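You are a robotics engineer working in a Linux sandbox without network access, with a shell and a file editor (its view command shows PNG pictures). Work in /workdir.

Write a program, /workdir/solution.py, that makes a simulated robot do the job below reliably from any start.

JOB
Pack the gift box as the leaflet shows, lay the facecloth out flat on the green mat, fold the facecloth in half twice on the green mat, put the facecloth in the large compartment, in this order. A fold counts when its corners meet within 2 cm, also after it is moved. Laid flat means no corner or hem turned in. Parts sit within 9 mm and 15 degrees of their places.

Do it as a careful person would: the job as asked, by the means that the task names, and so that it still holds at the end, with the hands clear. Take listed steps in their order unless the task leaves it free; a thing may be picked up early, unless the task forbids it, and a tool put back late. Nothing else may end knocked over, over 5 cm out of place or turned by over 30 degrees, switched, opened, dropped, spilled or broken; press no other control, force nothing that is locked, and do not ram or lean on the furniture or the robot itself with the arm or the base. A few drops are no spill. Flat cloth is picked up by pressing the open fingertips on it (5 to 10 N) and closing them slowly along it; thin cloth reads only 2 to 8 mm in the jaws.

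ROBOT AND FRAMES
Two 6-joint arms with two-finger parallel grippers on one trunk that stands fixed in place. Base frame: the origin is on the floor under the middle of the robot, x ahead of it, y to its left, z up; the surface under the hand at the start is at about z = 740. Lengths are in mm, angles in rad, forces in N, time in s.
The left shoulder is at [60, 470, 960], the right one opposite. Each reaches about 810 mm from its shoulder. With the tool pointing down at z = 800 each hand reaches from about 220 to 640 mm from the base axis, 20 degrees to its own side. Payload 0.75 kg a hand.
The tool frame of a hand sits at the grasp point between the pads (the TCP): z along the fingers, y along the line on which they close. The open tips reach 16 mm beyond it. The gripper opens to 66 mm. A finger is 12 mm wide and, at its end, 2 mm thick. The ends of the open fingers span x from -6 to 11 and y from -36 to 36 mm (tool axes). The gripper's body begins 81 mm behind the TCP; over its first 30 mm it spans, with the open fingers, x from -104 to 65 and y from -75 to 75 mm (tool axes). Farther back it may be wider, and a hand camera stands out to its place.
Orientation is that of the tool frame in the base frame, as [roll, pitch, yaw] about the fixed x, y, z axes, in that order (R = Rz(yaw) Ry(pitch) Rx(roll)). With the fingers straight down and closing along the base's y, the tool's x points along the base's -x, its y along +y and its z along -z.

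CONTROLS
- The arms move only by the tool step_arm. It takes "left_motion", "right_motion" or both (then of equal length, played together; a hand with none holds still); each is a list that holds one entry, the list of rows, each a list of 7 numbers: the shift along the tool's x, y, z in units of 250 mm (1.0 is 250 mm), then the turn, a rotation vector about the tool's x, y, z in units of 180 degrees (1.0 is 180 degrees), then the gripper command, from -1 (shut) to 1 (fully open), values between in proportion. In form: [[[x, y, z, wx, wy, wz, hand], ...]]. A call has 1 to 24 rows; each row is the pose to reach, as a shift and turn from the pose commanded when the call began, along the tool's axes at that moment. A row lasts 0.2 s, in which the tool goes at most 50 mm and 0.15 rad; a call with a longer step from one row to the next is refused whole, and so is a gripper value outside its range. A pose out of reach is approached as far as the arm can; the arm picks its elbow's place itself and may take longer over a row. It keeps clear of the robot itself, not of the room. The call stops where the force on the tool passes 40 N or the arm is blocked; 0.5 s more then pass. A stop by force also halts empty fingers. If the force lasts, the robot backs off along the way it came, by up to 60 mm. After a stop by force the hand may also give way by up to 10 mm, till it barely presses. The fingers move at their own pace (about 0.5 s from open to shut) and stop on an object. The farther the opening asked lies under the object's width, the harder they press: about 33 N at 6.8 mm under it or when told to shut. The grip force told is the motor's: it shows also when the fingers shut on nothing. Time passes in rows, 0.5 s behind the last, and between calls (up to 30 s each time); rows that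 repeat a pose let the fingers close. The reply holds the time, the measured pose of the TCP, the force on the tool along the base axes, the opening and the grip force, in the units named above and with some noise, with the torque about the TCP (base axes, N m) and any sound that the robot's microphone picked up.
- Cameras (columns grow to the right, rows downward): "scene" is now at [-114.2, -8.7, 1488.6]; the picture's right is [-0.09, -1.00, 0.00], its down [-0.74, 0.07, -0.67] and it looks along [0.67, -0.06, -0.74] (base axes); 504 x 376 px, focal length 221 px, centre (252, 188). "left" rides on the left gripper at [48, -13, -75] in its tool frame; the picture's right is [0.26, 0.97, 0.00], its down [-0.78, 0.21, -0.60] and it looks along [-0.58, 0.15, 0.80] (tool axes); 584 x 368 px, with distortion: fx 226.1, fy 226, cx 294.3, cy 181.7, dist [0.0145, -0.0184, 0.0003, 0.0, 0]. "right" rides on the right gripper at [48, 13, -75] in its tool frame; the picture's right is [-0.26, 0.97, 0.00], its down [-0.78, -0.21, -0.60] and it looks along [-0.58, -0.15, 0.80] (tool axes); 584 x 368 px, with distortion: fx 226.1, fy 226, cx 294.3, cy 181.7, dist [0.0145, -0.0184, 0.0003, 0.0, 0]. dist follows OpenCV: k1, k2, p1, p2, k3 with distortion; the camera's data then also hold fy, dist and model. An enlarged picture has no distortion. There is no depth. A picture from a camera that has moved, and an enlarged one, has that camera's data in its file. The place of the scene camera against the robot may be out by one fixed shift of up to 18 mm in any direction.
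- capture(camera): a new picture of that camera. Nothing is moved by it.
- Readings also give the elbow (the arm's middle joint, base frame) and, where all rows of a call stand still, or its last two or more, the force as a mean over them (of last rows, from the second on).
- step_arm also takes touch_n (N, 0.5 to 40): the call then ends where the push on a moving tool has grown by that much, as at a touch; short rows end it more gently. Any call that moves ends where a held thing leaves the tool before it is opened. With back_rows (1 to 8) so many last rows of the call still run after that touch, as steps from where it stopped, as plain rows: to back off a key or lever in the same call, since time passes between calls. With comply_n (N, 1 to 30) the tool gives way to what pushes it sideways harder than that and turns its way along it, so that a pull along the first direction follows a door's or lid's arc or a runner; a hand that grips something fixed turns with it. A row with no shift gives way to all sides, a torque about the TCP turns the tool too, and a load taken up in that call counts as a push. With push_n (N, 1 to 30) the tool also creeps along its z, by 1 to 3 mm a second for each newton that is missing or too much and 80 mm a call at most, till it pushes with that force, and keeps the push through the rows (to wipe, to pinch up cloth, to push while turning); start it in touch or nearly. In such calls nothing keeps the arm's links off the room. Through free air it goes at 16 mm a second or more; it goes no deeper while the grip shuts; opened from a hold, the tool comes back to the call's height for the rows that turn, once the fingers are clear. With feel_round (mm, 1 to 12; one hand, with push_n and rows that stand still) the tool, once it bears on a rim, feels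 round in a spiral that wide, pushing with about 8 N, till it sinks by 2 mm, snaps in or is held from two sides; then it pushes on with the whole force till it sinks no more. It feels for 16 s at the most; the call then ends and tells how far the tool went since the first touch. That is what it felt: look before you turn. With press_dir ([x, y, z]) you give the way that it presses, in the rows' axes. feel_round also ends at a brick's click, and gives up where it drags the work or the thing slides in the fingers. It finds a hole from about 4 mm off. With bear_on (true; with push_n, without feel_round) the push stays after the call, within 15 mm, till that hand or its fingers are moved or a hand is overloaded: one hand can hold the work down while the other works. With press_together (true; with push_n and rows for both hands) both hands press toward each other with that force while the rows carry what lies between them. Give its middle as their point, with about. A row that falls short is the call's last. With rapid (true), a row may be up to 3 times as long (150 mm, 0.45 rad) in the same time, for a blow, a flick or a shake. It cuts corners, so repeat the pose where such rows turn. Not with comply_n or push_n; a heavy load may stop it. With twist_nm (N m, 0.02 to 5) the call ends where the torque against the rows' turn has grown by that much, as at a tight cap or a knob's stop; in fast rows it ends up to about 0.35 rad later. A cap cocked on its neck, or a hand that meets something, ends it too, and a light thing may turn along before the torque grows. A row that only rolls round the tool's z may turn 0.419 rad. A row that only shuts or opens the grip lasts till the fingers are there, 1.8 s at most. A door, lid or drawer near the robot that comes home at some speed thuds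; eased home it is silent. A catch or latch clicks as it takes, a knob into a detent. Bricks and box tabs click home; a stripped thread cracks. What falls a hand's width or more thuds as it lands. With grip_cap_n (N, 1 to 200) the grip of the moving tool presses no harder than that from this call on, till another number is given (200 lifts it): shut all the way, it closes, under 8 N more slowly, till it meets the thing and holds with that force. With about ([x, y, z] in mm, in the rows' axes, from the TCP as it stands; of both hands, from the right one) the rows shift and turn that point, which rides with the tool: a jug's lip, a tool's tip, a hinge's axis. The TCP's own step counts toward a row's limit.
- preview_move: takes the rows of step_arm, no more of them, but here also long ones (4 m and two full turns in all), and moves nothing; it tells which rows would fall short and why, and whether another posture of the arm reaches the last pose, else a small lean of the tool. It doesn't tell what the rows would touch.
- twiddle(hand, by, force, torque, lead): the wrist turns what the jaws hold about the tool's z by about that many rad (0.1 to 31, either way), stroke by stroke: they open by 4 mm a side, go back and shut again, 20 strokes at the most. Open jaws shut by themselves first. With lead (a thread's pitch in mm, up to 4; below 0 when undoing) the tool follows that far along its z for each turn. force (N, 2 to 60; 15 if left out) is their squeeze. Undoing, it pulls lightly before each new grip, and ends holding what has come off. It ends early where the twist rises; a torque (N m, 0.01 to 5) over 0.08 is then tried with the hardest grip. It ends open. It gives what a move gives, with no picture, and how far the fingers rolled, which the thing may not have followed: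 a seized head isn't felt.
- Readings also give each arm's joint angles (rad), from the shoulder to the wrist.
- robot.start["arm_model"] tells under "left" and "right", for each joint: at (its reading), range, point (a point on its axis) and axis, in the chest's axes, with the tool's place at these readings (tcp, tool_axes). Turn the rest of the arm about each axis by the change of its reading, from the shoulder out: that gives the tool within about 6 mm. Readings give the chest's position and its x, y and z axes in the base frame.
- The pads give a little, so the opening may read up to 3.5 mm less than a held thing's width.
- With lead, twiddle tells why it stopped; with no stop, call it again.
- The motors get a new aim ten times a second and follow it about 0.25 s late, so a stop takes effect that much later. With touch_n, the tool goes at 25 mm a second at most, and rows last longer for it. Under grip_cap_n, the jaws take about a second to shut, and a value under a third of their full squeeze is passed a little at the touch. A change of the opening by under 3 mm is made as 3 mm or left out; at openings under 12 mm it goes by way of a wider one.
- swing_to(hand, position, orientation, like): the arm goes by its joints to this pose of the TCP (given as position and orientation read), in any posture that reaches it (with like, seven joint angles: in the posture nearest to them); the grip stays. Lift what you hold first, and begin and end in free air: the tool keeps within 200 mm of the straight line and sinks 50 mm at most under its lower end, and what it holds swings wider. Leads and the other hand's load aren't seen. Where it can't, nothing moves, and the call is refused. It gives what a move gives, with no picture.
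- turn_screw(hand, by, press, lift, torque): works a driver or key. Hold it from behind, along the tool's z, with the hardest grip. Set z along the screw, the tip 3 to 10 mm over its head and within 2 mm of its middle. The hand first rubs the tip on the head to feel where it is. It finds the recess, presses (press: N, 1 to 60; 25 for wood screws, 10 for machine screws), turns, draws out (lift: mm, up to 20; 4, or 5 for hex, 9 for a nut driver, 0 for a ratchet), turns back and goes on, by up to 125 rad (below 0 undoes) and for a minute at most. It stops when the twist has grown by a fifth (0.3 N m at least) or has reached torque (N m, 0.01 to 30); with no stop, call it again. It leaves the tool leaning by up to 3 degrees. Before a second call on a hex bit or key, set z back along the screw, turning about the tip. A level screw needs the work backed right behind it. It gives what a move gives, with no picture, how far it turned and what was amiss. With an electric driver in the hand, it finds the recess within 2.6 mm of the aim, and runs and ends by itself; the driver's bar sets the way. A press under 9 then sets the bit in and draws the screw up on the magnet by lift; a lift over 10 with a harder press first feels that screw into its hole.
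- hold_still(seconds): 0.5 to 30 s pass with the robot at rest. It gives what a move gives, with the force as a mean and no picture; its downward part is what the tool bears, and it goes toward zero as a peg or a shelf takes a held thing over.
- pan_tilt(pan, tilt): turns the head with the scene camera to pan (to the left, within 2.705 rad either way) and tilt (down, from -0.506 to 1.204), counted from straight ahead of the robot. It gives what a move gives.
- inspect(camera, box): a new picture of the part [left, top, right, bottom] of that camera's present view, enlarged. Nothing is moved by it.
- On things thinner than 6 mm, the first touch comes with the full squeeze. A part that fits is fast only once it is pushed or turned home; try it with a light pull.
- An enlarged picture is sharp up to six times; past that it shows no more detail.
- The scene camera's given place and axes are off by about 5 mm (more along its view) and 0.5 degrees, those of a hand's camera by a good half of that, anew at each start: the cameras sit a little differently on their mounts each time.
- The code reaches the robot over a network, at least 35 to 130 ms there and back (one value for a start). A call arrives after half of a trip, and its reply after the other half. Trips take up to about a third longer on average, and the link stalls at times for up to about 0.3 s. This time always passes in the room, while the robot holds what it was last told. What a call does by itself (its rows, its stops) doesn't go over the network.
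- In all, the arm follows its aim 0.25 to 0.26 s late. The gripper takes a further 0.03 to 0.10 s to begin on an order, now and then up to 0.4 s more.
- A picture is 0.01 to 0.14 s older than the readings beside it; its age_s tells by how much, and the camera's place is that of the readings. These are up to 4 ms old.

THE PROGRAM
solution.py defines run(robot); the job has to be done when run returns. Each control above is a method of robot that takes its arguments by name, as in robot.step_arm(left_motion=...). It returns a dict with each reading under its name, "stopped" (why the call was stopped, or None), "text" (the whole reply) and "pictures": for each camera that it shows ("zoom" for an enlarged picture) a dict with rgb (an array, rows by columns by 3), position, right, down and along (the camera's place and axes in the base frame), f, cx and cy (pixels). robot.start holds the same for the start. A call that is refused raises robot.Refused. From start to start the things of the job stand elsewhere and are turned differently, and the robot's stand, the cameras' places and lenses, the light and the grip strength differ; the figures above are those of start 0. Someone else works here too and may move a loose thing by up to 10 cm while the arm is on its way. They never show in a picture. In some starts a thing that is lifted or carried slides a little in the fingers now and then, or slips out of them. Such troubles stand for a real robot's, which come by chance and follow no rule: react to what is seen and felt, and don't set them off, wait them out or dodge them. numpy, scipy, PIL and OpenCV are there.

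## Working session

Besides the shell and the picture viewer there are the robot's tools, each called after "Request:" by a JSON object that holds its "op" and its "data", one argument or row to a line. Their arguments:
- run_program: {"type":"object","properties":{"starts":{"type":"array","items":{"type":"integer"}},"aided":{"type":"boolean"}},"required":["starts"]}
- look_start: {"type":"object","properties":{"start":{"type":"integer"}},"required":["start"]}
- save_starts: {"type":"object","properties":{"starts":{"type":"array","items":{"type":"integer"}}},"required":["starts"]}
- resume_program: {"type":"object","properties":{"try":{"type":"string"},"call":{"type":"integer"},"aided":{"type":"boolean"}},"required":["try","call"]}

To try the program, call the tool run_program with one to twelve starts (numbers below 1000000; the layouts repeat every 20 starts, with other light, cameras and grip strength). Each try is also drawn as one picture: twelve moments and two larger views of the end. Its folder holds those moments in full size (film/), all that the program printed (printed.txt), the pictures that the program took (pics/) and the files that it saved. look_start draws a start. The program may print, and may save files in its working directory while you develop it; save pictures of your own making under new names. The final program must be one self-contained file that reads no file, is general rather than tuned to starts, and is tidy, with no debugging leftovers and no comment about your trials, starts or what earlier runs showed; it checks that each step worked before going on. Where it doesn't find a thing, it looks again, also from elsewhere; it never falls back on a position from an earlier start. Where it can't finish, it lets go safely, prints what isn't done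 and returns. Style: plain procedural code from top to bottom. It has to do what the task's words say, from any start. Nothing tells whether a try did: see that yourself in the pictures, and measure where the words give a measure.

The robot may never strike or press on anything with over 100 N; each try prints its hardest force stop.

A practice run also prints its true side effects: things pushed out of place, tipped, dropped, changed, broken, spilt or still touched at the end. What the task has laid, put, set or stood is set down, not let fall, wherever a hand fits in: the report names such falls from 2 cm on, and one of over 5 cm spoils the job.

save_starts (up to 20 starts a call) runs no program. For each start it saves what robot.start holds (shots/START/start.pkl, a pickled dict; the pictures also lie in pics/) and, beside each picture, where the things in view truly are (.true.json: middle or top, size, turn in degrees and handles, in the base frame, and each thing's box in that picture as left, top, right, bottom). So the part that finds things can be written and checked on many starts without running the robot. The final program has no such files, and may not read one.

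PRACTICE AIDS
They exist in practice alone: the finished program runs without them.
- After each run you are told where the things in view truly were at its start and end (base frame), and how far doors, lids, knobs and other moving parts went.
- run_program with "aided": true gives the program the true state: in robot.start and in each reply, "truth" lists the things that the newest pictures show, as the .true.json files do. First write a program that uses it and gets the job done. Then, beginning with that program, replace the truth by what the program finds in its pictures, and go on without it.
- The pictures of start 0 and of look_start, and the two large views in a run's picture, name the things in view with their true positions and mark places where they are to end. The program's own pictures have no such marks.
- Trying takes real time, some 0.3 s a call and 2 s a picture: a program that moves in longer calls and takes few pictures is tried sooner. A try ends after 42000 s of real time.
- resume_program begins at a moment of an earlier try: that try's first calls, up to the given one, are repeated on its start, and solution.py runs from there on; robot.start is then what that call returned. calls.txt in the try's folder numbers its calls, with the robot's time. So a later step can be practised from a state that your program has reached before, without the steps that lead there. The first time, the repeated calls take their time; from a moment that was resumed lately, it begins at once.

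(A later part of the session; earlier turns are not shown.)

```bash
cd /workdir && cat dev/m2_calib.py dev/m5_clothsee.py
```

```text
# ---------------------------------------------------------------- mat, box and calibration

MAT_HALF, MAT_TOP = 175.0, TABLE + 4
BOX_LONG, BOX_WIDE, BOX_TOP, BOX_FLOOR, WALL = 167.5, 103.5, TABLE + 40, TABLE + 3, 3.0
DIVIDER_TOP, DIVIDER_X = TABLE + 36, (30.5, 99.5)
ARM_DOUBT = np.r_[np.radians([1.2, 0.6, 0.6, 3, 3, 3]), 5, 5, 3, np.radians([0.3, 0.3]), 2, 2, 2, np.radians([0.3] * 3)]
SCENE_DOUBT = np.r_[10, 10, 10, np.radians([0.5] * 3)]


def rectangle(half_x, half_y, z):
    """The sides of a level rectangle, anticlockwise."""
    corners = [(half_x, -half_y, z), (half_x, half_y, z), (-half_x, half_y, z), (-half_x, -half_y, z)]
    return list(zip(corners, corners[1:] + corners[:1]))


def place_frame(place):
    """The frame of a thing that lies flat at [x, y, yaw]; its z stays that of the room."""
    return flat_frame(place[0], place[1], 0, place[2])


def find_mat(view):
    """Rough place of the mat: a green square with no green round it."""
    inside, outside = (along_segments(rectangle(MAT_HALF + d, MAT_HALF + d, MAT_TOP), 25)[0] for d in (-8, 8))
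    green = np.clip((greenness(view, 1.0) - 0.25) * 5, -1, 1)
    weights = np.r_[np.ones(len(inside)), -np.ones(len(outside))] / (2 * len(inside))
    return best_place(*search_places([(view, green, np.r_[inside, outside], weights)], (450, 130), 260, np.arange(-24, 25, 1.5)))


def find_box(view, near=(450, -170), reach=260):
    """Rough place of the box: red walls round a floor that is not red."""
    walls = np.concatenate([along_segments(rectangle(BOX_LONG - 2, BOX_WIDE - 2, z), 20)[0] for z in (TABLE + 12, TABLE + 32)])
    floor = level_grid((-100, 20), (-50, 51), BOX_FLOOR, 25).reshape(-1, 3)
    red = np.clip((-greenness(view, 1.0) - 0.35) * 3, 0, 1)
    weights = np.r_[np.full(len(walls), 1 / len(walls)), np.full(len(floor), -1 / len(floor))]
    return best_place(*search_places([(view, red, np.r_[walls, floor], weights)], near, reach, np.arange(-30, 31, 1.5)))


def landmark_edges(name, eye):
    """Edges of the mat or box as (kind, points, directions) in its frame, as seen from `eye` in that frame.

    A step edge has the green of the mat, or the red of the box, on its left as seen from the eye.
    """
    if name == 'mat':
        lines = [pair for g in range(-150, 151, 50)
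                 for pair in (((g, -150, MAT_TOP), (g, 150, MAT_TOP)), ((-150, g, MAT_TOP), (150, g, MAT_TOP)))]
        return [('grid', *along_segments(lines, 10)), ('green', *along_segments(rectangle(MAT_HALF, MAT_HALF, MAT_TOP), 10))]
    outer, inner = (BOX_LONG, BOX_WIDE), (BOX_LONG - WALL, BOX_WIDE - WALL)
    steps = []
    for k, (a, b) in enumerate(rectangle(*outer, BOX_TOP)):
        from_outside = np.cross(np.subtract(b, a), eye - a)[2] < 0
        steps.append(rectangle(*inner, BOX_TOP)[k][::-1] if from_outside else (a, b))
    side = BOX_WIDE - WALL - 3
    dividers = [((x, -side, DIVIDER_TOP), (x, side, DIVIDER_TOP)) for x in DIVIDER_X]
    dividers += [((DIVIDER_X[0] + 4, y, DIVIDER_TOP), (DIVIDER_X[1] - 4, y, DIVIDER_TOP)) for y in (-50.75, 0, 50.75)]
    dividers += [((DIVIDER_X[1] + 4, y, DIVIDER_TOP), (BOX_LONG - 8, y, DIVIDER_TOP)) for y in (-33.8, 33.8)]
    return [('red', *along_segments(steps, 8)), ('divider', *along_segments(dividers, 8))]


def match_landmark(view, name, place, search):
    """Look `search` pixels to either side of the landmark's edges: (points, pixels, normals) of those found."""
    matrix = place_frame(place)
    if 'colour' not in view:
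        view['colour'], view['clear'] = np.dstack([blur(view['rgb'][..., 1], 0.7), greenness(view)]), clear_of_fingers(view)
    offsets = np.arange(-search - 4, search + 4.1, 0.5)
    inner, found = offsets[8:-8], []
    for kind, points, directions in landmark_edges(name, carry(np.linalg.inv(matrix), view['frame'][:3, 3])):
        pixels, normals, profile = cross_sections(view, view['colour'], carry(matrix, points), directions @ matrix[:3, :3].T, offsets)
        level, tint = np.log(profile[..., 0] + 8), profile[..., 1]
        left, right = tint[:, 1:-15], tint[:, 15:-1]
        if kind in ('grid', 'divider'):
            response = level[:, 8:-8] - np.maximum(level[:, 1:-15], level[:, 15:-1])
            if kind == 'grid':
                response *= np.minimum(left, right) > 0.2
            shape = profile[:, 8:-8, 0] * (response > 0.03)
        else:
            sense = 1 if kind == 'green' else -1
            response = sense * (left - right) * (sense * left > 0.3) * (sense * right < 0.45) / 5
            shape = abs(profile[:, 10:-6, 0] - profile[:, 6:-10, 0]) * (response > 0.05)
        offset, height = peaks(shape * np.maximum(response, 0) ** 0.25, inner)
        pixels = pixels + normals * offset[:, None]
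        good = (height > 0) & in_picture(view, pixels, 6) & (sample(view['clear'], pixels) > 0.9)
        if kind in ('grid', 'divider') and search > 9:
            good[:] = False
        found.append((points[good], pixels[good], normals[good]))
    return [np.concatenate(parts) for parts in zip(*found)]


def edge_gaps(view, camera, place, match):
    points, pixels, normals = match
    return np.sum((project(view, carry(place_frame(place), points), camera) - pixels) * normals, axis=1)


def robust_fit(gaps, start, doubt, scale, centre=None, rounds=4):
    """Gauss-Newton fit with Cauchy weights on the gaps and a normal prior on the parameters."""
    x = np.array(start, float)
    centre = x.copy() if centre is None else centre
    for _ in range(rounds):
        base = gaps(x)
        slopes = np.stack([(gaps(x + 1e-3 * doubt[k] * np.eye(len(x))[k]) - base) / 1e-3 for k in range(len(x))], axis=1)
        weights = 1 / (scale ** 2 + base ** 2)
        x = x - doubt * np.linalg.solve(slopes.T * weights @ slopes + np.eye(len(x)), slopes.T @ (weights * base) + (x - centre) / doubt)
    return x


def align_view(view, names, spread):
    """Match a view with the landmarks from a rough camera pose; keeps the matches in the view."""
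    told = view['frame']
    pivot = (told @ np.linalg.inv(S['camera'][view['name']]))[:3, 3] if view['name'] != 'scene' else told[:3, 3]

    def moved(x):
        return frame(rot(x[3:]), pivot - rot(x[3:]) @ pivot + x[:3]) @ told

    x = np.zeros(6)
    for search in [s for s in (45, 32, 22, 14, 9, 6, 4, 3) if s <= spread]:
        view['matches'] = {name: match_landmark(view, name, S[name], search) for name in names}
        x = robust_fit(lambda x: np.concatenate([edge_gaps(view, moved(x), S[name], m) for name, m in view['matches'].items()]),
                       x, np.r_[[4.0] * 3, [0.03] * 3], search / 3, np.zeros(6), 3)
        view['frame'] = moved(x)
    gaps = np.concatenate([edge_gaps(view, view['frame'], S[name], m) for name, m in view['matches'].items()])
    return int(np.sum(abs(gaps) < 1)), len(gaps)


def adjust(views):
    """Fit both arms, the head camera, the mat and the box to the matches of all views at once."""
    def unpack(x):
        return dict(left=x[:17], right=x[17:34], scene=x[34:40], mat=x[40:43], box=x[43:46])

    def gaps(x):
        values, result = unpack(x), []
        for view in views:
            camera = camera_frame(view, values[view['name']])
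            result += [edge_gaps(view, camera, values[name], match) for name, match in view['matches'].items()]
        return np.concatenate(result)

    start = np.r_[S['errors']['left'], S['errors']['right'], S['scene_error'], S['mat'], S['box']]
    doubt = np.r_[ARM_DOUBT, ARM_DOUBT, SCENE_DOUBT, [100.0] * 6]
    for scale in (6.0, 1.0):
        start = robust_fit(gaps, start, doubt, scale, np.r_[np.zeros(40), start[40:]], 3)
    values = unpack(start)
    S.update(errors={hand: values[hand] for hand in HANDS}, scene_error=values['scene'], mat=values['mat'], box=values['box'])
    for view in views:
        view['frame'] = camera_frame(view)
    return float(np.median(abs(gaps(start))))


def on_mat(x, y, z=MAT_TOP):
    return carry(place_frame(S['mat']), (x, y, z))


def in_box(x, y, z=BOX_FLOOR):
    return carry(place_frame(S['box']), (x, y, z))


def mat_corners(beyond=0.0, z=MAT_TOP):
    return np.array([on_mat(x * (MAT_HALF + beyond), y * (MAT_HALF + beyond), z) for x in (-1, 1) for y in (-1, 1)])


def look_at_box():
    return look_at([in_box(x, y, z) for x in (-BOX_LONG, BOX_LONG) for y in (-BOX_WIDE, BOX_WIDE) for z in (TABLE, BOX_TOP)], 35)


def within_reach(hand, pose):
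    """The pose, drawn toward the shoulder as far as needed for the arm to reach it."""
    pose = np.array(pose, float)
    for _ in range(40):
        if reachable(hand, pose):
            break
        pose[:2] += 10 * unit(S['shoulder'][hand][:2] - pose[:2])
    return pose


def calibrate():
    """Find the mat and the box, then fit the errors of both arms and all cameras to pictures of them."""
    for hand in HANDS:
        pin_command(hand)
    park(*HANDS)
    for pan, tilt in ((-0.1, 0.8), (0.15, 0.9), (-0.3, 0.9)):
        S['reply'] = S['robot'].pan_tilt(pan=pan, tilt=tilt)
        S['mat'], score = find_mat(look('scene'))
        if score > 0.4:
            break
    else:
        raise RuntimeError('the green mat was not found')
    S['box'] = vec(S['mat'][0], S['mat'][1] - 310, 0)
    views = [look_at(mat_corners(), 35)]
    align_view(views[0], ['mat'], 22)
    adjust(views)
    S['box'], score = find_box(look_at([(200, -450, TABLE), (700, 100, TABLE), (200, 100, TABLE), (700, -450, TABLE)]))
    if score < 0.25:
        raise RuntimeError('the gift box was not found')
    views.append(look_at_box())
    align_view(views[1], ['box'], 14)
    adjust(views)
    stations = {
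        'left': [pose_at(on_mat(-120, 0, TABLE + 240), 0), pose_at(on_mat(-170, -90, TABLE + 140), 25),
                 pose_at(on_mat(-190, 90, TABLE + 110), -10, 20, 70), pose_at(on_mat(-60, 140, TABLE + 130), -90),
                 pose_at(on_mat(70, 130, TABLE + 140), -150), pose_at(on_mat(30, -40, TABLE + 170), -45, 25),
                 pose_at(on_mat(-150, 30, TABLE + 380), -20, 10)],
        'right': [pose_at(on_mat(-150, -190, TABLE + 230), 55, 10), pose_at(on_mat(-160, -110, TABLE + 140), 25, 25, 60),
                  pose_at(on_mat(-90, -170, TABLE + 130), 115, 20, 60), pose_at(in_box(10, 0, TABLE + 160), 10, 10),
                  pose_at(in_box(-40, 50, TABLE + 190), -70), pose_at(in_box(-190, -30, TABLE + 190), 15),
                  pose_at(in_box(-30, -190, TABLE + 230), 90)]}
    for hand in HANDS:
        taken = 0
        for station in stations[hand]:
            station = within_reach(hand, station)
            go(hand, [shifted(S['aim'][hand], max(0, station[2] - S['aim'][hand][2]) * UP), station] if taken else station)
            view = look(hand)
            names = ['mat'] if hand == 'left' or taken == 0 else ['mat', 'box']
            close, found = align_view(view, names, (45, 22, 14, 9)[min(taken, 3)])
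            if close > max(50, 0.6 * found):
                views.append(view)
                adjust(views)
                taken += 1
                S['aim'][hand] = frame_pose(hand, tool_now(hand))
        if taken < 4:
            raise RuntimeError(f'the {hand} hand could not be calibrated')
        park(hand)
    for view in views:
        align_view(view, list(view['matches']), 4)
    for name in ('scene', *HANDS):
        tints = np.concatenate([np.diff(log_colour(view), axis=2)[hull_mask(view, mat_corners(-10)) & view['clear']]
                                for view in views if view['name'] == name])
        S['mat_tint'][name] = np.median(tints[tints[:, 0] > np.percentile(tints[:, 0], 40)], axis=0)
    return adjust(views)


# ---------------------------------------------------------------- seeing the cloth

SIDE = 278.0                                # of the facecloth
PITCH = 1.5                                 # of a top view


def disc(radius):
    size = 2 * int(round(radius)) + 1
    return cv2.getStructuringElement(cv2.MORPH_ELLIPSE, (size, size))


def morph(mask, operation, radius):
    return cv2.morphologyEx(mask.astype(np.uint8), operation, disc(radius)) > 0


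def largest_part(mask):
    labels, count = ndimage.label(mask)
    return labels == np.argmax(np.bincount(labels.ravel(), minlength=2)[1:]) + 1


def tint(view, sigma=0.8):
    """log(green / red) and log(blue / green), counted from what this camera makes of the mat."""
    return np.diff(log_colour(view, sigma), axis=2) - S['mat_tint'][view['name']]


def cloth_mask(view, region):
    """The facecloth's pixels, yellow with white stripes, within the outline of the points `region`."""
    scale = view['focal'][0] / norm(np.mean(region, axis=0) - view['frame'][:3, 3])
    green, blue = np.moveaxis(tint(view), 2, 0)
    allowed = hull_mask(view, region) & clear_of_fingers(view) & (green < -0.27) & (green > -0.95)
    yellow = morph(allowed & (blue < -0.36), cv2.MORPH_OPEN, 1.5 * scale)
    yellow &= largest_part(morph(yellow, cv2.MORPH_CLOSE, 11 * scale))
    if not yellow.any():
        return yellow
    bright = view['rgb'][..., 1] > 0.8 * np.median(view['rgb'][..., 1][yellow])
    white = morph(allowed & bright & (blue > -0.01), cv2.MORPH_OPEN, 2 * scale) & morph(yellow, cv2.MORPH_DILATE, 14 * scale)
    between = allowed & morph(yellow | white, cv2.MORPH_CLOSE, 11 * scale)
    rims = allowed & (green < -0.32) & hull_mask(view, mat_corners(-3)) & morph(yellow, cv2.MORPH_DILATE, 16 * scale)
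    rims = morph(rims, cv2.MORPH_OPEN, 1.2 * scale)
    return ndimage.binary_fill_holes(largest_part(morph(yellow | white | between | rims, cv2.MORPH_CLOSE, 2 * scale)))


def grain(view):
    """The fine texture of a picture, at an even contrast."""
    level = np.log(view['rgb'][..., :2].mean(axis=2) + 8)
    detail = blur(level, 0.6) - blur(level, 2.2)
    return detail / np.sqrt(blur(detail ** 2, 2.5) + 2e-5) * clear_of_fingers(view)


def relief(views, mask, origin, normal, depths):
    """The places of the first view's masked pixels, by matching the views on planes `depths` along `normal`."""
    low, high = np.maximum([columns.min() - 8, rows.min() - 8], 0), np.array([columns.max(), rows.max()]) + 9
    crop = np.s_[low[1]:high[1], low[0]:high[0]]
    grains = [grain(view) for view in views]
    own, inside, eye = grains[0][crop], mask[crop].astype(np.float32), views[0]['frame'][:3, 3]
    frame_corners = vec((0, 0), (1, 0), (1, 1), (0, 1)) * (high - low)
    lines, scores = sight_lines(views[0], frame_corners + low), []
    for depth in depths:
        on_plane = eye + lines * (((origin - eye) @ normal + depth) / (lines @ normal))[:, None]
        agree = energy = 0
        for view, other in zip(views[1:], grains[1:]):
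            warp = cv2.getPerspectiveTransform(np.float32(frame_corners), np.float32(project(view, on_plane)))
            other = cv2.warpPerspective(other, warp, own.shape[::-1], flags=cv2.INTER_LINEAR | cv2.WARP_INVERSE_MAP)
            agree, energy = agree + own * other, energy + (own ** 2 * (other != 0) + other ** 2) / 2
        scores.append(sum(share * blur(agree * inside, sigma) / (blur(energy * inside, sigma) + 0.05) for sigma, share in ((2.5, 0.6), (7, 0.4))))
    depth, score = np.zeros((2, *own.shape), np.float32)
    depth[mask[crop]], score[mask[crop]] = peaks(np.array(scores)[:, mask[crop]].T, depths)
    sure = score > 0.4
    sure &= abs(depth - ndimage.median_filter(nearest_values(depth, sure), 15)) < 6
    patches = ndimage.label(sure & (ndimage.morphological_gradient(nearest_values(depth, sure), 3) < 8))[0]
    sure = (patches > 0) & (np.bincount(patches.ravel())[patches] > 120)
    depth = cv2.medianBlur(nearest_values(depth, sure), 5)[mask[crop]]
    lines = sight_lines(views[0], np.c_[columns, rows])
    return eye + lines * (((origin - eye) @ normal + depth) / (lines @ normal))[:, None]


def nearest_values(image, known):
    """The image with every unknown pixel taken from the nearest known one."""
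    return image[tuple(ndimage.distance_transform_edt(~known, return_distances=False, return_indices=True))]


def top_view(points, floor):
    """The cloth from straight above: heights over `floor` on a grid, and its outline (anticlockwise, every mm)."""
    origin = points[:, :2].min(axis=0) - 30
    cells = np.round((points[:, :2] - origin) / PITCH).astype(int)
    height = np.full(cells.max(axis=0) + 21, -99, np.float32)
    np.maximum.at(height, tuple(cells.T), points[:, 2] - floor)
    seen = height > -99
    mask = ndimage.binary_fill_holes(largest_part(morph(morph(seen, cv2.MORPH_CLOSE, 2), cv2.MORPH_OPEN, 1)))
    rim = max(cv2.findContours(mask.astype(np.uint8), cv2.RETR_EXTERNAL, cv2.CHAIN_APPROX_NONE)[0], key=len)[:, 0, ::-1]
    rim = ndimage.gaussian_filter1d(origin + PITCH * rim, 1.2, axis=0, mode='wrap')
    length = np.r_[0, np.cumsum(np.linalg.norm(np.diff(rim, axis=0), axis=1))]
    outline = np.stack([np.interp(np.arange(length[-1]), length, rim[:, k]) for k in (0, 1)], axis=1)
    return dict(origin=origin, mask=mask, height=nearest_values(height, seen) * mask, outline=outline, floor=floor,
                area=mask.sum() * PITCH ** 2, middle=np.r_[origin + PITCH * np.argwhere(mask).mean(axis=0), floor])


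def top_values(cloth, key, points):
    return sample(cloth[key], ((np.asarray(points)[..., :2] - cloth['origin']) / PITCH)[..., ::-1])


def fit_line(points):
    """Middle, direction (from the first point toward the last) and scatter of a run of points."""
    middle = points.mean(axis=0)
    _, spread, axes = np.linalg.svd(points - middle, full_matrices=False)
    return middle, axes[0] * np.sign(axes[0] @ (points[-1] - points[0])), spread[-1] / np.sqrt(len(points))


def crossing(a, u, b, v):
    return a + u * np.linalg.lstsq(np.c_[u, -v], b - a, rcond=None)[0][0]


def outline_corners(cloth):
    """The outline's convex corners, each with a `doubt` that is low for a true corner lying single and flat."""
    outline, found = cloth['outline'], []
    back, ahead = (unit(np.roll(outline, k, axis=0) - outline) for k in (24, -24))
    bend = np.degrees(np.arctan2(ahead[:, 0] * back[:, 1] - ahead[:, 1] * back[:, 0], np.sum(ahead * back, axis=1))) % 360
    for k in np.nonzero((bend == ndimage.minimum_filter1d(bend, 31, mode='wrap')) & (bend < 135))[0]:
        (a, u, rough_a), (b, v, rough_b) = (fit_line(outline[(k + sense * np.arange(6, 42)) % len(outline)]) for sense in (1, -1))
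        tip, inward = crossing(a, u, b, v), np.r_[unit(u + v), 0]
        blunt, angle = norm(tip - outline[k]), np.degrees(np.arccos(np.clip(u @ v, -1, 1)))
        tip = np.r_[tip if blunt < 6 else outline[k], cloth['floor']]
        heights = top_values(cloth, 'height', [tip[:2] + s * u + t * v for s in range(6, 40, 4) for t in range(6, 46 - s, 4)])
        doubt = abs(angle - 90) / 12 + max(0, blunt - 3) / 3 + (rough_a + rough_b) / 1.5 + max(0, np.percentile(heights, 80) - 7) / 4
        found.append(dict(tip=tip, inward=inward, angle=angle, height=float(np.median(heights)), doubt=doubt))
    return sorted(found, key=lambda corner: corner['doubt'])


def table_region():
    """The space in which the cloth may lie: the mat, the table to its left, and a little more."""
    return np.array([on_mat(x, y, z) for x in (-215, 260) for y in (-215, 330) for z in (TABLE, TABLE + 70)])


def rough_outline(region):
    """Points round the cloth as the head camera sees it, taken to lie on the mat."""
    view = look_at(region, 0)
    mask = cloth_mask(view, region)
    if mask.sum() < 300:
        raise RuntimeError('the facecloth was not found')
    rim = cv2.findContours(mask.astype(np.uint8), cv2.RETR_EXTERNAL, cv2.CHAIN_APPROX_NONE)[0][0][::6, 0]
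    return on_level(view, rim, MAT_TOP + 6)


def survey_poses(hand, points):
    """Three hand poses, as near and as steep as may be, from which all these points are seen."""
    target = (points.min(axis=0) + points.max(axis=0)) / 2
    out = unit((target - S['shoulder'][hand]) * (1, 1, 0))
    side, options = np.cross(UP, out), []
    for reach, slant, turn, dip in itertools.product((280, 340, 400, 460, 520, 580), (5, 15, 25, 33), (0, -30, 30, -60, 60), (13, 17, 21, 25)):
        eye = target + reach * (np.cos(np.radians(slant)) * UP - np.sin(np.radians(slant)) * out)
        eyes = [eye + reach * (a * side - b * out) for a, b in ((0.14, 0.05), (0, 0), (-0.1, 0.11))]
        pose = camera_pose(hand, eye, target, bearing(out) + turn, dip)
        if reachable(hand, pose):
            cost = reach + 5 * slant + abs(turn) / 2 + 100 * max(0, 10 - free_margin(hand, pose, points))
            options.append((cost, eyes, bearing(out) + turn, dip))
    for _, eyes, yaw, dip in sorted(options, key=lambda option: option[0]):
        poses = [camera_pose(hand, eye, target, yaw, dip) for eye in eyes]
        if all(reachable(hand, pose) for pose in poses):
            return poses
    raise RuntimeError('the facecloth lies out of reach')


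def survey_cloth(hand='left'):
    """Look at the lying cloth from three places and return its top view."""
    rough, views = rough_outline(table_region()), []
    for pose in survey_poses(hand, rough):
        go(hand, pose, 66, step=40, turn=7.5, rest=2)
        views.append(look_at(rough, 60, hand))
        told = views[-1]['frame']
        close, found = align_view(views[-1], ['mat'], 4)
        if close < max(40, 0.7 * found):
            views[-1]['frame'] = told
    views = views[1:] + views[:1]
    mask = cloth_mask(views[0], np.r_[table_region()])
    cloth = top_view(relief(views, mask, on_mat(0, 0), UP, np.arange(-9, 100, 1.5)), MAT_TOP)
    cloth['corners'] = outline_corners(cloth)
    return cloth


def flat_view(height=3.0):
    """The top view of a cloth that lies low on the mat, from the head camera alone."""
    region = np.r_[mat_corners(60), mat_corners(60, MAT_TOP + 30)]
    view = look_at(region, 0)
    rows, columns = np.nonzero(cloth_mask(view, region))
    if len(rows) < 300:
        raise RuntimeError('the facecloth was not found on the mat')
    cloth = top_view(on_level(view, np.c_[columns, rows], MAT_TOP + height), MAT_TOP)
    cloth['corners'] = outline_corners(cloth)
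    return cloth


def corner_toward(cloth, direction):
    """The outline's corner that lies farthest toward this bearing on the mat."""
    return max(cloth['corners'], key=lambda corner: corner['tip'] @ heading(S['mat'][2] + direction))
```

```bash
cd /workdir && cat dev/m6_cloth.py dev/harness.py dev/x_common.py dev/x5.py dev/x6.py dev/sheet.py dev/tops.py dev/off.py
```

```text
# ---------------------------------------------------------------- handling the cloth

def tips_now(hand):
    return carry(tool_now(hand), (0, 0, TIP))


def tips_pose(point, yaw, lean):
    """The hand pose with the fingertips at this point; `lean` is a level vector in degrees."""
    pose = np.r_[point, yaw, lean[:2]]
    return shifted(pose, -TIP * pose_frame(pose)[:3, 2])


def outward(hand, point):
    return unit((point[:3] - S['shoulder'][hand]) * (1, 1, 0))


def hold_pose(hand, point, yaw, lean=(0, 0, 0)):
    """A pose with the fingertips at this point that leans outward as far as the arm's reach calls for."""
    for extra in sorted(range(-30, 85, 2), key=abs):
        pose = tips_pose(point, yaw, lean + extra * outward(hand, point))
        if reachable(hand, pose):
            return pose
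    raise RuntimeError(f'the {hand} hand cannot reach {np.round(point)}')


def pinch_pose(hand, point, across, prefer=0.0):
    """A pose with both fingertips down at the point, closing at right angles to the bearing `across` if it can.

    `prefer` is the wished yaw, counted from the arm's own bearing.  None if the point is out of reach.
    """
    out, options = bearing(outward(hand, point)), []
    for half_turn, swerve, lean in itertools.product((0, 180), (0, -10, 10, -20, 20, -30, 30, -45, 45, -60, 60), range(-30, 46, 3)):
        yaw = out + wrap(across + half_turn + swerve - out)
        options.append((2 * abs(swerve) + abs(lean) + abs(yaw - out - prefer) / 6, yaw, lean))
    for _, yaw, lean in sorted(options):
        pose = tips_pose(point + 6 * abs(np.sin(np.radians(lean))) * UP, yaw, lean * heading(yaw))
        if reachable(hand, pose) and reachable(hand, shifted(pose, 60 * UP)):
            return pose
    return None


def holds_cloth(hand):
    return opening(hand) > 0.7


def pinch(poses, height, width=34.0, lift=30.0):
    """Press open fingertips on cloth that lies so high over the poses, shut them slowly and lift a little."""
    def raised(by):
        return {hand: within_reach(hand, shifted(pose, by * UP)) for hand, pose in poses.items()}

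    move_pair([raised(height + 100), raised(height + 35)], widths={hand: width for hand in poses}, step=40, turn=7.5)
    settle(*poses, within=2, tries=1)
    for depth in (3, 6, 9):
        move_pair([raised(height + 5), raised(-depth)], step=12)
        for _ in range(3):
            widths = [*np.arange(max(map(opening, poses)) - 7, 7, -7), 0]
            if play({hand: [pose] * len(widths) for hand, pose in raised(-depth).items()}, {hand: widths for hand in poses}):
                break
        log('pinch', depth, [(opening(h), S['reply'][h + '_finger_force'], S['reply'][h + '_ft_force'][2], round(float(tips_now(h)[2] - MAT_TOP), 1)) for h in poses])
        move_pair([raised(lift)], widths={hand: 0 for hand in poses}, step=12)
        poses = {hand: pose for hand, pose in poses.items() if not holds_cloth(hand)}
        if not poses:
            return True
        width = min(width + 8, 66)
        set_jaws({hand: width for hand in poses})
    return False


def grip_pose(hand, point, body, prefer=0.0):
    """The pose for a pinch whose ridge runs toward the bearing `body`; remembers that way in the hand."""
    pose = pinch_pose(hand, point, body, prefer)
    S['body'][hand] = wrap(body - pose[3])
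    return pose


def pinch_corner(hand, corner, prefer=0.0, inset=28.0):
    return pinch({hand: grip_pose(hand, corner['tip'] + inset * corner['inward'], bearing(corner['inward']), prefer)}, corner['height'])


def pinch_near_hem(cloth):
    """Each hand pinches its end of the hem that lies toward the robot."""
    right, left = (corner_toward(cloth, direction)['tip'] for direction in (-135, 135))
    along = unit(left - right)
    inward = 22 * np.cross(along, UP)
    return pinch({'right': grip_pose('right', right + inward + 18 * along, bearing(along)),
                  'left': grip_pose('left', left + inward - 18 * along, bearing(-along))}, 10, 40)


def yaw_for(hand, body_bearing, point):
    """The yaw at which the held cloth leaves the fingers toward this bearing, within the wrist's range."""
    out = bearing(outward(hand, point))
    return out + np.clip(wrap(body_bearing - S['body'][hand] - out), -140, 140)


def side_pose(point, back):
    """The right hand level, camera below, pointing to the left at this point from so far back."""
    return pose_at(point - (0, back, 0), 75, 90, 90)


def block(middle, half_x, half_y, below, above):
    return np.array([middle + (x, y, z) for x in (-half_x, half_x) for y in (-half_y, half_y) for z in (-below, above)])


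def lowest_point(near):
    """The lowest tip of the hanging cloth and the way up from it, from three pictures of the right hand."""
    sights = []
    for aside in (-45, 45, 0):
        go('right', side_pose(near + (aside, 0, 10), 175), 66, rest=2)
        view = look('right')
        rows, columns = np.nonzero(cloth_mask(view, block(near, 130, 110, 45, 220)))
        if len(rows) < 200:
            return None, None
        lines = sight_lines(view, np.c_[columns, rows])
        sights.append((view['frame'][:3, 3], unit(lines[np.argsort(lines[:, 2] / lines[:, 1])[:6]].mean(axis=0))))
    across = np.concatenate([np.eye(3) - np.outer(line, line) for _, line in sights])
    aims = np.concatenate([eye - line * (line @ eye) for eye, line in sights])
    tip = np.linalg.lstsq(across, aims, rcond=None)[0]
    eye = sights[-1][0]
    spokes = eye + lines * (tip[1] - eye[1]) / lines[:, 1:2] - tip
    ring = spokes[abs(np.linalg.norm(spokes, axis=1) - 24) < 5]
    log('tip', tip, 'residual', norm(across @ tip - aims), 'true', corners()[corners()[:, 2].argmin()], 'ring', len(ring))
    if norm(across @ tip - aims) > 5 or len(ring) < 20:
        return tip, None
    return tip, unit(ring.mean(axis=0))


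def take_lowest_corner():
    """The left hand lifts the cloth clear, and the right one takes the corner that hangs lowest."""
    near = vec(S['box'][0] - 95, S['mat'][1] - 90, TABLE + 150)
    rise, top = tips_now('left') * (1, 1, 0) + (MAT_TOP + 200) * UP, near + (0, 25, 370)
    go('left', [hold_pose('left', rise, S['aim']['left'][3]), hold_pose('left', top, yaw_for('left', -90, top))], step=35)
    go('right', [pose_at(near + vec(0, -230, 110), 60, 30, 90), pose_at(near + vec(0, -195, 40), 75, 80, 90)], 66, step=40, turn=7.5)
    for _ in range(7):
        tip, inward = lowest_point(near) if holds_cloth('left') else (None, None)
        if tip is None:
            return False
        if np.any(abs(tip - near - (0, 0, 15)) > (38, 55, 30)):
            top += np.clip(near - tip, -60, 60)
            go('left', hold_pose('left', top, S['aim']['left'][3]), step=15, rest=8)
        elif inward is not None:
            grip = tip + 20 * inward
            go('right', side_pose(grip, 90))
            settle('right', within=2, tries=1)
            go('right', side_pose(grip, -4), step=15, rest=1)
            set_jaws({'right': 0}, 3)
            if holds_cloth('right'):
                S['body']['right'] = 0.0
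                return holds_cloth('left')
            go('right', side_pose(grip, 100), 66)
    return False


def pair_poses(right_tips, line, span, splay=0.0, left_rise=0.0):
    """Both hands' poses for holding the cloth, the left one `span` away toward the bearing `line`.

    `splay` turns the hands toward the cloth where it trails on the right of that line.
    """
    points = {'right': right_tips, 'left': right_tips + np.sqrt(span ** 2 - left_rise ** 2) * heading(line) + left_rise * UP}
    bodies = {'right': line - splay, 'left': line + 180 + splay}
    return {hand: hold_pose(hand, point, yaw_for(hand, bodies[hand], point)) for hand, point in points.items()}


def move_pair(path, **options):
    """Take both hands through a list of pair poses; True if both still hold the cloth."""
    move({hand: [poses[hand] for poses in path] for hand in path[0]}, **options)
    return all(holds_cloth(hand) for hand in path[0])


def lay_tent(span):
    """Stretch the cloth between two opposite corners and drag it down, so that a third corner trails toward the robot."""
    def poses(dragged, z, splay=0, left_rise=0, share=1.0):
        return pair_poses(on_mat(-135, -95, MAT_TOP + z) + dragged * heading(-15), 75, share * span, splay, left_rise)

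    start = poses(60, 300, share=0.93)
    move_pair([{hand: (S['aim'][hand] + start[hand]) / 2 for hand in HANDS}, start], step=25, turn=5)
    study(lambda s: poses(60, 300, share=s / span), span)
    move_pair([poses(0, 225)], step=20, rest=3)
    H['tag'] = 'tent'; look_at([tips_now('left'), tips_now('right'), on_mat(-150, 50)], 60); cloth_log('tent'); H['tag'] = None
    return move_pair([poses(15, 175), poses(115, 85, -10), poses(160, 60, -20, -50)], step=18)


def hands_apart():
    return norm(tips_now('left') - tips_now('right'))


def stretch(poses_at, span):
    """Part the hands from this span until the cloth holds them back; returns the span that keeps it taut."""
    while span < 400 and move_pair([poses_at(span)], step=10, rest=1) and span - hands_apart() < 7:
        span += 18
    log('stretch', span, hands_apart())
    return hands_apart() + 5


def sheet_poses(x, z, span, splay=0, right_y=-125):
    return pair_poses(on_mat(x, right_y, MAT_TOP + z), 90 + S['mat'][2], span, splay)


def raise_sheet(x, splay=0):
    """Lift the cloth by two neighbouring corners until it hangs taut above x; returns the span."""
    span = min(hands_apart(), 230)
    start = sheet_poses(x, 295, span, splay)
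    move_pair([{hand: (S['aim'][hand] + start[hand]) / 2 for hand in HANDS}, start], step=25, turn=5)
    return stretch(lambda span: sheet_poses(x, 295, span, splay), span + 15)


def drag_path(hang, finish=6.0):
    """(distance dragged, height) of a hand that lays down cloth hanging this long, keeping it in slight tension."""
    lead = 12 + hang / 12
    return [(0, hang + 8), (14, hang - 5), (35 + 0.7 * lead, hang - 35), (hang / 2 + lead, hang / 2),
            (hang - 35 + 0.7 * lead, 35), (hang + 4, finish)]


def lay_square():
    """Stretch the cloth between two neighbouring corners and drag it down flat toward the robot."""
    span = raise_sheet(0)
    move_pair([sheet_poses(90, 285, span)], step=20, rest=4)
    H['tag'] = 'sheet'; look_at([tips_now('left'), tips_now('right'), on_mat(130, 0)], 60); cloth_log('sheet'); H['tag'] = None
    return move_pair([sheet_poses(90 - dragged, z, span) for dragged, z in drag_path(252, 15)], step=18)


def slide(point, shift):
    """Press the left hand's open fingertips on the cloth and draw it along the mat."""
    options = [(abs(lean), [tips_pose(spot + 6 * abs(np.sin(np.radians(lean))) * UP, yaw, lean * heading(yaw)) for spot in (point, point + shift)])
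               for yaw in [bearing(shift)] for lean in range(-30, 46, 3)]
    start, end = min((option for option in options if all(reachable('left', pose) for pose in option[1])), key=lambda option: option[0])[1]
    go('left', [within_reach('left', shifted(start, 120 * UP)), shifted(start, 30 * UP)], 66, step=40, turn=7.5)
    go('left', [shifted(start, 10 * UP), shifted(start, -2 * UP)], step=12)
    log('pressed', S['reply']['left_ft_force'], tips_now('left')[2] - MAT_TOP)
    go('left', shifted(end, -2 * UP), step=10)
    log('slid', S['reply']['left_ft_force'], tips_now('left') - point - shift)
    go('left', [shifted(end, 25 * UP), within_reach('left', shifted(end, 110 * UP))], step=20)


def tips_aim(hand):
    return carry(pose_frame(S['aim'][hand]), (0, 0, TIP))


def square_corners(cloth):
    """Near right, near left, far left and far right corner."""
    return np.array([corner_toward(cloth, direction)['tip'] for direction in (-135, 135, 45, -45)])


def first_fold(cloth, bias=0.0):
    """Pinch the middles of the side hems, lift the cloth doubled, and drag it down away from the robot."""
    near_right, near_left, far_left, far_right = square_corners(cloth)
    right, left = (near_right + far_right) / 2, (near_left + far_left) / 2
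    along = unit(left - right)
    ahead = bias * np.cross(along, UP)
    poses = {'right': grip_pose('right', right + 20 * along + ahead, bearing(along)), 'left': grip_pose('left', left - 20 * along + ahead, bearing(-along))}
    if not pinch(poses, 5, 44):
        return False
    span = hands_apart() + 6
    x = carry(np.linalg.inv(place_frame(S['mat'])), (left + right) / 2)[0]
    move_pair([sheet_poses(x, 170, span), sheet_poses(-150, 170, span)], step=20, rest=4)
    H['tag'] = 'sheet'; look_at([tips_now('left'), tips_now('right'), on_mat(-150, 0)], 60); cloth_log('sheet'); H['tag'] = None
    return move_pair([sheet_poses(dragged - 150, z, span) for dragged, z in drag_path(norm(far_left - near_left) / 2 - 14, 10)], step=15)


def lay_packet(hand, start, way, hang, floor):
    """Drag the doubled cloth that hangs from one hand down from above `start` toward the bearing `way`."""
    def pose(dragged, z):
        point = np.r_[start[:2], floor + z] + dragged * heading(way)
        return hold_pose(hand, point, yaw_for(hand, way + 90, point))

    go(hand, [shifted(S['aim'][hand], (floor + hang + 50 - tips_aim(hand)[2]) * UP), pose(0, hang + 50)], step=20, rest=4)
    H['tag'] = 'sheet'; look_at([tips_now(hand), start], 110); cloth_log('sheet'); H['tag'] = None
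    go(hand, [pose(dragged, z) for dragged, z in drag_path(hang, 16)], step=15)
    return holds_cloth(hand)


def second_fold(cloth):
    """Pinch the middle of the folded strip, lift it doubled again, and drag it down toward the box."""
    near_right, near_left, far_left, far_right = corners_ = square_corners(cloth)
    along = unit(near_left + far_left - near_right - far_right)
    if not pinch({'left': grip_pose('left', corners_.mean(axis=0), bearing(along) - 90)}, 15, 56):
        return False
    return lay_packet('left', on_mat(-70, 5), S['mat'][2] - 90, 122, MAT_TOP)


def let_go(*hands, away=(0, 0, 0)):
    set_jaws({hand: 30 for hand in hands}, 2)
    move({hand: [shifted(S['aim'][hand], vec(*away) + 12 * UP), within_reach(hand, shifted(S['aim'][hand], vec(*away) + 110 * UP))] for hand in hands}, step=20)


# ======== dev harness
import pickle, time, os, traceback
np.set_printoptions(precision=1, suppress=True, linewidth=220)
H = dict(calls=0, views=[], truth=None, t0=time.time(), log=open('log.txt', 'w'))
def log(*a):
    print(f"[{H['calls']} {S['reply'].get('clock',0):.0f}s {time.time()-H['t0']:.0f}r]", *a, file=H['log'], flush=True)
class Rec:
    def __init__(s, r): s.r = r; s.start = r.start; s.Refused = r.Refused; s.see(r.start)
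    def see(s, x):
        if x.get('truth'):
            H['truth'] = H['truth'] or {}
            for t in x['truth']: H['truth'][t['name'] + ('' if 'centre' in t else '_top')] = t
    def __getattr__(s, n):
        def f(**k):
            H['calls'] += 1
            x = getattr(s.r, n)(**k); s.see(x)
            if x.get('stopped'): log('STOP', n, x['stopped'])
            for line in x.get('text', '').split('\n'):
                if 'sound' in line or 'short' in line: log('TEXT', line[:200])
            return x
        return f
_make_view = make_view
def make_view(name, picture):
    v = _make_view(name, picture)
    H['views'].append(dict(call=H['calls'], view=dict(v), truth=truth_all(), tools={h: tool_now(h) for h in HANDS}, widths={h: opening(h) for h in HANDS}, tag=H.get('tag'),
                           mat=S.get('mat'), box=S.get('box')))
    return v
def gauge():
    if 'gauge' in S: return S['gauge']
    return np.eye(4)
def set_gauge():
    T = H['truth']
    if not T: return
    a, b = np.array(T['green mat']['centre']), np.array(T['gift box']['centre'])
    R = rot_z(np.radians(bearing(S['mat'][:2] - S['box'][:2]) - bearing(a - b)))
    S['gauge'] = frame(R, np.r_[(S['mat'][:2] + S['box'][:2]) / 2 - (R @ (a + b) / 2)[:2], 0])
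    log('gauge', S['gauge'][:3, 3], np.degrees(rotvec(R)), 'dist err', norm(S['mat'][:2] - S['box'][:2]) - norm((a - b)[:2]))
def truth_all():
    out = {}
    for n, t in (H['truth'] or {}).items():
        t = dict(t)
        for k in ('centre', 'own_corners', 'corners'):
            if k in t: t[k] = carry(gauge(), t[k])
        if 'yaw' in t: t['yaw'] += np.degrees(rotvec(gauge())[2])
        out[n] = t
    return out
def corners(): return truth_all()['facecloth']['own_corners']
def cloth_log(tag=''):
    if not H['truth']: return
    c = corners(); log('cloth', tag, np.round(c).astype(int).tolist(), 'sides', np.round([norm(c[i] - c[i - 1]) for i in (1, 2, 3, 0)]).astype(int).tolist(), H['truth']['facecloth']['lies_open'])
def show(tag, h):
    log(tag, h, 'aim', S['aim'][h], 'err', tool_now(h)[:3, 3] - S['aim'][h][:3], 'F', S['reply'][h + '_ft_force'], 'w', opening(h), S['reply'][h + '_finger_force'])
def ckpt(name):
    S['reply'] = S['robot'].hold_still(seconds=0.5)
    pickle.dump(({k: v for k, v in S.items() if k != 'robot'}, H['calls'], H['truth']), open(f'ck_{name}.pkl', 'wb')); log('CKPT', name, H['calls'])
def begin(robot):
    """fresh start, or the checkpoint whose readings equal robot.start"""
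    robot = Rec(robot)
    if robot.start.get('clock', 0) == 0:
        start_robot(robot); return None
    import glob
    for f in sorted(glob.glob('/workdir/runs/*/ck_*.pkl'), reverse=True):
        s, calls, truth = pickle.load(open(f, 'rb'))
        r = s['reply']
        if abs(r['clock'] - robot.start['clock']) < 0.3 and all(norm(np.subtract(r[h + '_position'], robot.start[h + '_position'])) < 0.5 for h in HANDS):
            S.update(s); S['robot'] = robot; S['reply'] = robot.start; H['calls'] = calls; H['truth'] = {**(truth or {}), **(H['truth'] or {})} or None; log('resumed', f); return f
    raise Exception('no checkpoint')
def run(robot):
    try:
        experiment(begin(robot))
    except Exception:
        log(traceback.format_exc()); print(traceback.format_exc()[-600:])
    pickle.dump(dict(views=H['views'], tops=H.get('tops'), S={k: v for k, v in S.items() if k != 'robot'}), open('data.pkl', 'wb'))
    log('end')

def snapmat(tag):
    H['tag'] = tag; v = look_at(mat_corners(), 70); cloth_log(tag); H['tag'] = None; return v
def calib_or_resume(resumed):
    if not resumed:
        log('calib', calibrate()); set_gauge(); S['body'] = {}; ckpt('cal')
_survey = survey_cloth
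def survey_cloth(hand='left'):
    H['tag'] = 'sv'; c = _survey(hand); H['tag'] = None
    H.setdefault('tops', []).append(dict(call=H['calls'], cloth=c, truth=corners() if H['truth'] else None))
    log('survey area %.2f' % (c['area'] / SIDE ** 2), [(np.round(k['tip'][:2]).astype(int).tolist(), round(float(k['doubt']), 1), round(k['height'])) for k in c['corners'][:5]])
    return c
def grip_log(tag):
    c = corners()
    log(tag, {h: (opening(h), S['reply'][h + '_finger_force'], np.round(np.linalg.norm(c - tips_now(h), axis=1)).astype(int).tolist()) for h in HANDS if S['width'][h] < 5})
def flat_log(tag):
    H['tag'] = tag; c = flat_view(); H['tag'] = None; cloth_log(tag)
    H.setdefault('tops', []).append(dict(call=H['calls'], cloth=c, truth=corners() if H['truth'] else None))
    log('flat area %.3f' % (c['area'] / SIDE ** 2), [(np.round(k['tip'][:2]).astype(int).tolist(), round(float(k['doubt']), 1)) for k in c['corners'][:5]])
    return c
def study(poses_at, span):
    for s in np.arange(span - 16, span + 17, 8):
        move_pair([poses_at(s)], step=4, rest=2)
        d = tips_now('left') - tips_now('right'); u = unit(d)
        log('study %.0f meas %.1f' % (s, norm(d)), 'F', [round(float(np.dot(S['reply'][h + '_ft_force'], u)), 1) for h in HANDS], [(opening(h), S['reply'][h + '_finger_force']) for h in HANDS])
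def experiment(resumed):
    calib_or_resume(resumed)
    snapmat('start')
    cloth = survey_cloth()
    for corner in sorted(cloth['corners'], key=lambda c: -norm(c['tip'] - cloth['middle']))[:2]:
        corner = dict(corner, inward=unit(cloth['middle'] - corner['tip']))
        if pinch_corner('left', corner, inset=18): break
    grip_log('first'); log('body', S['body'], S['aim']['left'])
    H['tag'] = 'air'; ok = take_lowest_corner(); log('air', ok)
    H['tag'] = 'took'; look_at([tips_now('left'), tips_now('right')], 70); H['tag'] = None; grip_log('took')
    if not ok: return
    span = norm(tips_now('left') - tips_now('right')) - 6
    log('lay', span, lay_tent(span)); let_go('left'); park('left'); snapmat('tri'); ckpt('tri')
    cloth = survey_cloth(); held = tips_now('right')
    options = [c for c in cloth['corners'] if 150 < norm(c['tip'] - held) < 300]
    if not options: return log('no apex')
    best = min(options, key=lambda c: c['doubt'])
    ok = pinch_corner('left', best); grip_log('apex'); log('body', S['body'], S['aim']['left'])
    if not ok: return
    log('lay', lay_square(240)); let_go(*HANDS); park(*HANDS); snapmat('square'); survey_cloth(); ckpt('square')
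def experiment(resumed):
    park(*HANDS)
    cloth = flat_log('before')
    for n in range(2):
        ok = pinch_near_hem(cloth); grip_log('near')
        if not ok: return
        log('lay', lay_square(), tips_now('right'), tips_now('left')); let_go(*HANDS); park(*HANDS); cloth = flat_log('laid')
        far = square_corners(cloth)[2:].mean(axis=0)
        slide(far - 18 * heading(S['mat'][2]), on_mat(142, 0) - far); park('left'); cloth = flat_log('fine')
        if H['truth']['facecloth']['lies_open'] > 0.96: break
    ckpt('fine')
    log('fold', first_fold(cloth), tips_now('right'), tips_now('left')); let_go(*HANDS); park(*HANDS); flat_log('fold1'); cloth = survey_cloth(); ckpt('fold1')
    log('fold2', second_fold(cloth), tips_now('left')); let_go('left'); park('left'); flat_log('fold2'); cloth = survey_cloth(); ckpt('fold2')
# usage: sheet.py runs(comma) tagregex width cols [starts]  -> v/a.png ; pictures from data.pkl
import sys,glob,pickle,re,numpy as np
from PIL import Image, ImageDraw
import os
if os.path.exists('/workdir/v/a.png'): os.remove('/workdir/v/a.png')
run,rx,w,cols=sys.argv[1],sys.argv[2],int(sys.argv[3]),int(sys.argv[4])
dirs=[d for r in run.split(',') for d in sorted(glob.glob(f'/workdir/runs/{r}_start*'),key=lambda d:int(re.findall(r'start(\d+)',d)[0]))]
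if len(sys.argv)>5: dirs=[d for d in dirs if re.findall(r'start(\d+)',d)[0] in sys.argv[5].split(',')]
rows=[]
for d in dirs:
    try: D=pickle.load(open(d+'/data.pkl','rb'))
    except Exception: continue
    ims=[]
    for v in D['views']:
        if v['tag'] and re.fullmatch(rx,v['tag']):
            i=Image.fromarray(v['view']['rgb']); s=min(w/i.width,w*0.8/i.height); i=i.resize((int(i.width*s),int(i.height*s)),Image.LANCZOS)
            ImageDraw.Draw(i).text((3,3),f"{d.split('start')[1]} {v['tag']} c{v['call']}",fill=(255,0,255)); ims.append(i)
    if ims: rows.append(ims)
if cols<0: flat=[i for r in rows for i in r]; cols=-cols; rows=[flat]
rows=[r[k:k+cols] for r in rows for k in range(0,len(r),cols)]
if not rows: rows=[[Image.new('RGB',(50,20))]]
hs=[max(i.height for i in r) for r in rows]
W=Image.new('RGB',(w*cols,sum(hs))); y=0
for r,h in zip(rows,hs):
    for k,i in enumerate(r): W.paste(i,(k*w,y))
    y+=h
W.save('/workdir/v/a.png'); print(W.size)
# usage: tops.py run cols [starts] -> v/a.png of the surveys
from off import *
import os,re
if os.path.exists('/workdir/v/a.png'): os.remove('/workdir/v/a.png')
g=load_src(); globals().update(g); exec(open('/workdir/dev/drawtop.py').read())
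run,cols=sys.argv[1],int(sys.argv[2]); outs=[]
for d in sorted(glob.glob(f'/workdir/runs/{run}_start*'),key=lambda d:int(re.findall(r'start(\d+)',d)[0])):
    st=re.findall(r'start(\d+)',d)[0]
    if len(sys.argv)>3 and st not in sys.argv[3].split(','): continue
    D=pickle.load(open(d+'/data.pkl','rb')); S.update(D['S'])
    row=[draw_top(t['cloth'],t['cloth']['corners'],on_mat(0,15),t['truth'],210,f"{st} c{t['call']}") for t in D['tops'] or []]
    outs+=row+([np.full((280,280,3),255,np.uint8)]*(-len(row)%cols) if cols>0 else [])
cols=abs(cols); outs+=[np.full((280,280,3),255,np.uint8)]*(-len(outs)%cols)
from PIL import Image
Image.fromarray(np.vstack([np.hstack(outs[k:k+cols]) for k in range(0,len(outs),cols)])).save('/workdir/v/a.png')
# offline helpers
import sys,pickle,glob,types
sys.path.insert(0,'/workdir/dev')
def load_src(*mods):
    g={}
    for f in sorted(glob.glob('/workdir/dev/m[0-9]_*.py')):
        if not mods or f.split('/')[-1][1] in mods: exec(compile(open(f).read(),f,'exec'),g)
    g['np'].set_printoptions(precision=1,suppress=True,linewidth=200)
    return g
```

```bash
cd /workdir && rm -f v/a.png && python3 dev/sheet.py 017 'laid|fine|sheet|fold1|fold2' 380 4 && ls runs/017_start17 runs/017_start17/film | head -40; tail -30 runs/017_start17/log.txt
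```

```text
(1520, 566)
runs/017_start17:
calls.txt
ck_fine.pkl
ck_fold1.pkl
ck_fold2.pkl
data.pkl
film
film.png
log.txt
pics
printed.txt
solution.py

runs/017_start17/film:
00_194s.png
01_206s.png
02_218s.png
03_232s.png
04_246s.png
05_263s.png
06_263s.png
07_279s.png
08_296s.png
09_311s.png
10_329s.png
11_334s.png
[127 208s 28r] pinch 3 [(4.2, 24.9, 3.5, 4.2), (4.4, 25.3, 9.6, 4.4)]
[128 210s 36r] near {'left': (4.4, 24.9, [270, 259, 24, 247]), 'right': (4.0, 25.5, [169, 23, 262, 348])}
[132 216s 65r] stretch 281 262.1887423918179
[134 218s 75r] cloth sheet [[600, -9, 800], [593, 11, 1010], [591, 286, 1014], [599, 274, 784]] sides [211, 275, 230, 283] 0.07
[135 224s 107r] lay True [337.4  14.  767.8] [338.4 276.3 760.6]
[139 232s 122r] cloth laid [[581, -8, 752], [331, 6, 747], [316, 280, 749], [584, 278, 747]] sides [250, 274, 268, 286] 0.91
[139 232s 122r] flat area 0.965 [([587, 280], 0.5), ([588, -8], 0.9), ([326, 4], 1.5), ([401, 283], 2.0), ([348, 295], 3.9)]
[141 238s 128r] pressed [-9.7, 7.0, 7.7] 8.800347223513313
[142 240s 141r] slid [-12.2, 5.0, 6.2] [ -6.2 -11.3   8.7]
[145 246s 151r] cloth fine [[613, -16, 753], [331, 9, 747], [342, 275, 748], [626, 268, 747]] sides [283, 266, 284, 284] 0.97
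[145 246s 151r] flat area 1.031 [([629, 271], 0.7), ([328, 7], 0.8), ([619, -17], 1.0), ([342, 209], 5.7)]
[146 247s 152r] CKPT fine 146
[150 255s 173r] STOP step_arm stopped in row 2 (left hand): the held thing left the tool; the commanded pose is now the measured one
[151 262s 222r] pinch 3 [(4.0, 23.4, 1.8, 6.7), (7.7, 4.7, 6.4, 4.7)]
[154 269s 249r] cloth sheet [[389, -12, 808], [368, -13, 803], [349, 269, 790], [371, 269, 784]] sides [22, 283, 23, 283] 0.08
[155 273s 265r] fold True [495.4  18.9 770.3] [499.  208.2 762.8]
[160 283s 279r] cloth fold1 [[417, -15, 747], [380, -14, 747], [374, 271, 752], [384, 270, 747]] sides [37, 285, 11, 287] 0.51
[160 283s 279r] flat area 0.601 [([531, 272], 0.7), ([378, -15], 0.8), ([546, -9], 1.4), ([379, 273], 4.1)]
[168 290s 287r] survey area 0.54 [([378, -16], 2.2, 11), ([373, 268], 3.1, 8), ([519, 264], 4.1, 19), ([531, -11], 6.0, 20)]
[169 292s 287r] CKPT fold1 169
[172 298s 303r] STOP step_arm stopped in row 2 (left hand): the held thing left the tool; the commanded pose is now the measured one
[173 299s 309r] STOP step_arm stopped in row 2 (left hand): the held thing left the tool; the commanded pose is now the measured one
[174 307s 330r] pinch 3 [(7.9, 12.8, 7.0, 7.9)]
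[177 311s 349r] cloth sheet [[505, 50, 747], [375, 124, 792], [359, 160, 796], [479, 231, 747]] sides [156, 40, 148, 182] 0.2
[179 316s 365r] fold2 True [436.2  15.3 760.2]
[183 325s 380r] cloth fold2 [[505, 50, 747], [383, 132, 758], [353, 137, 760], [490, 222, 748]] sides [147, 30, 162, 172] 0.33
[183 325s 380r] flat area 0.385 [([360, 3], 0.3), ([494, 224], 0.6), ([353, 141], 1.2), ([555, 161], 3.5), ([552, 110], 5.6)]
[190 332s 388r] survey area 0.34 [([491, 224], 0.3, 6), ([360, 1], 2.2, 13), ([453, 5], 9.2, 23), ([350, 136], 9.8, 28), ([540, 112], 11.2, 30)]
[191 334s 389r] CKPT fold2 191
[191 334s 389r] end
```

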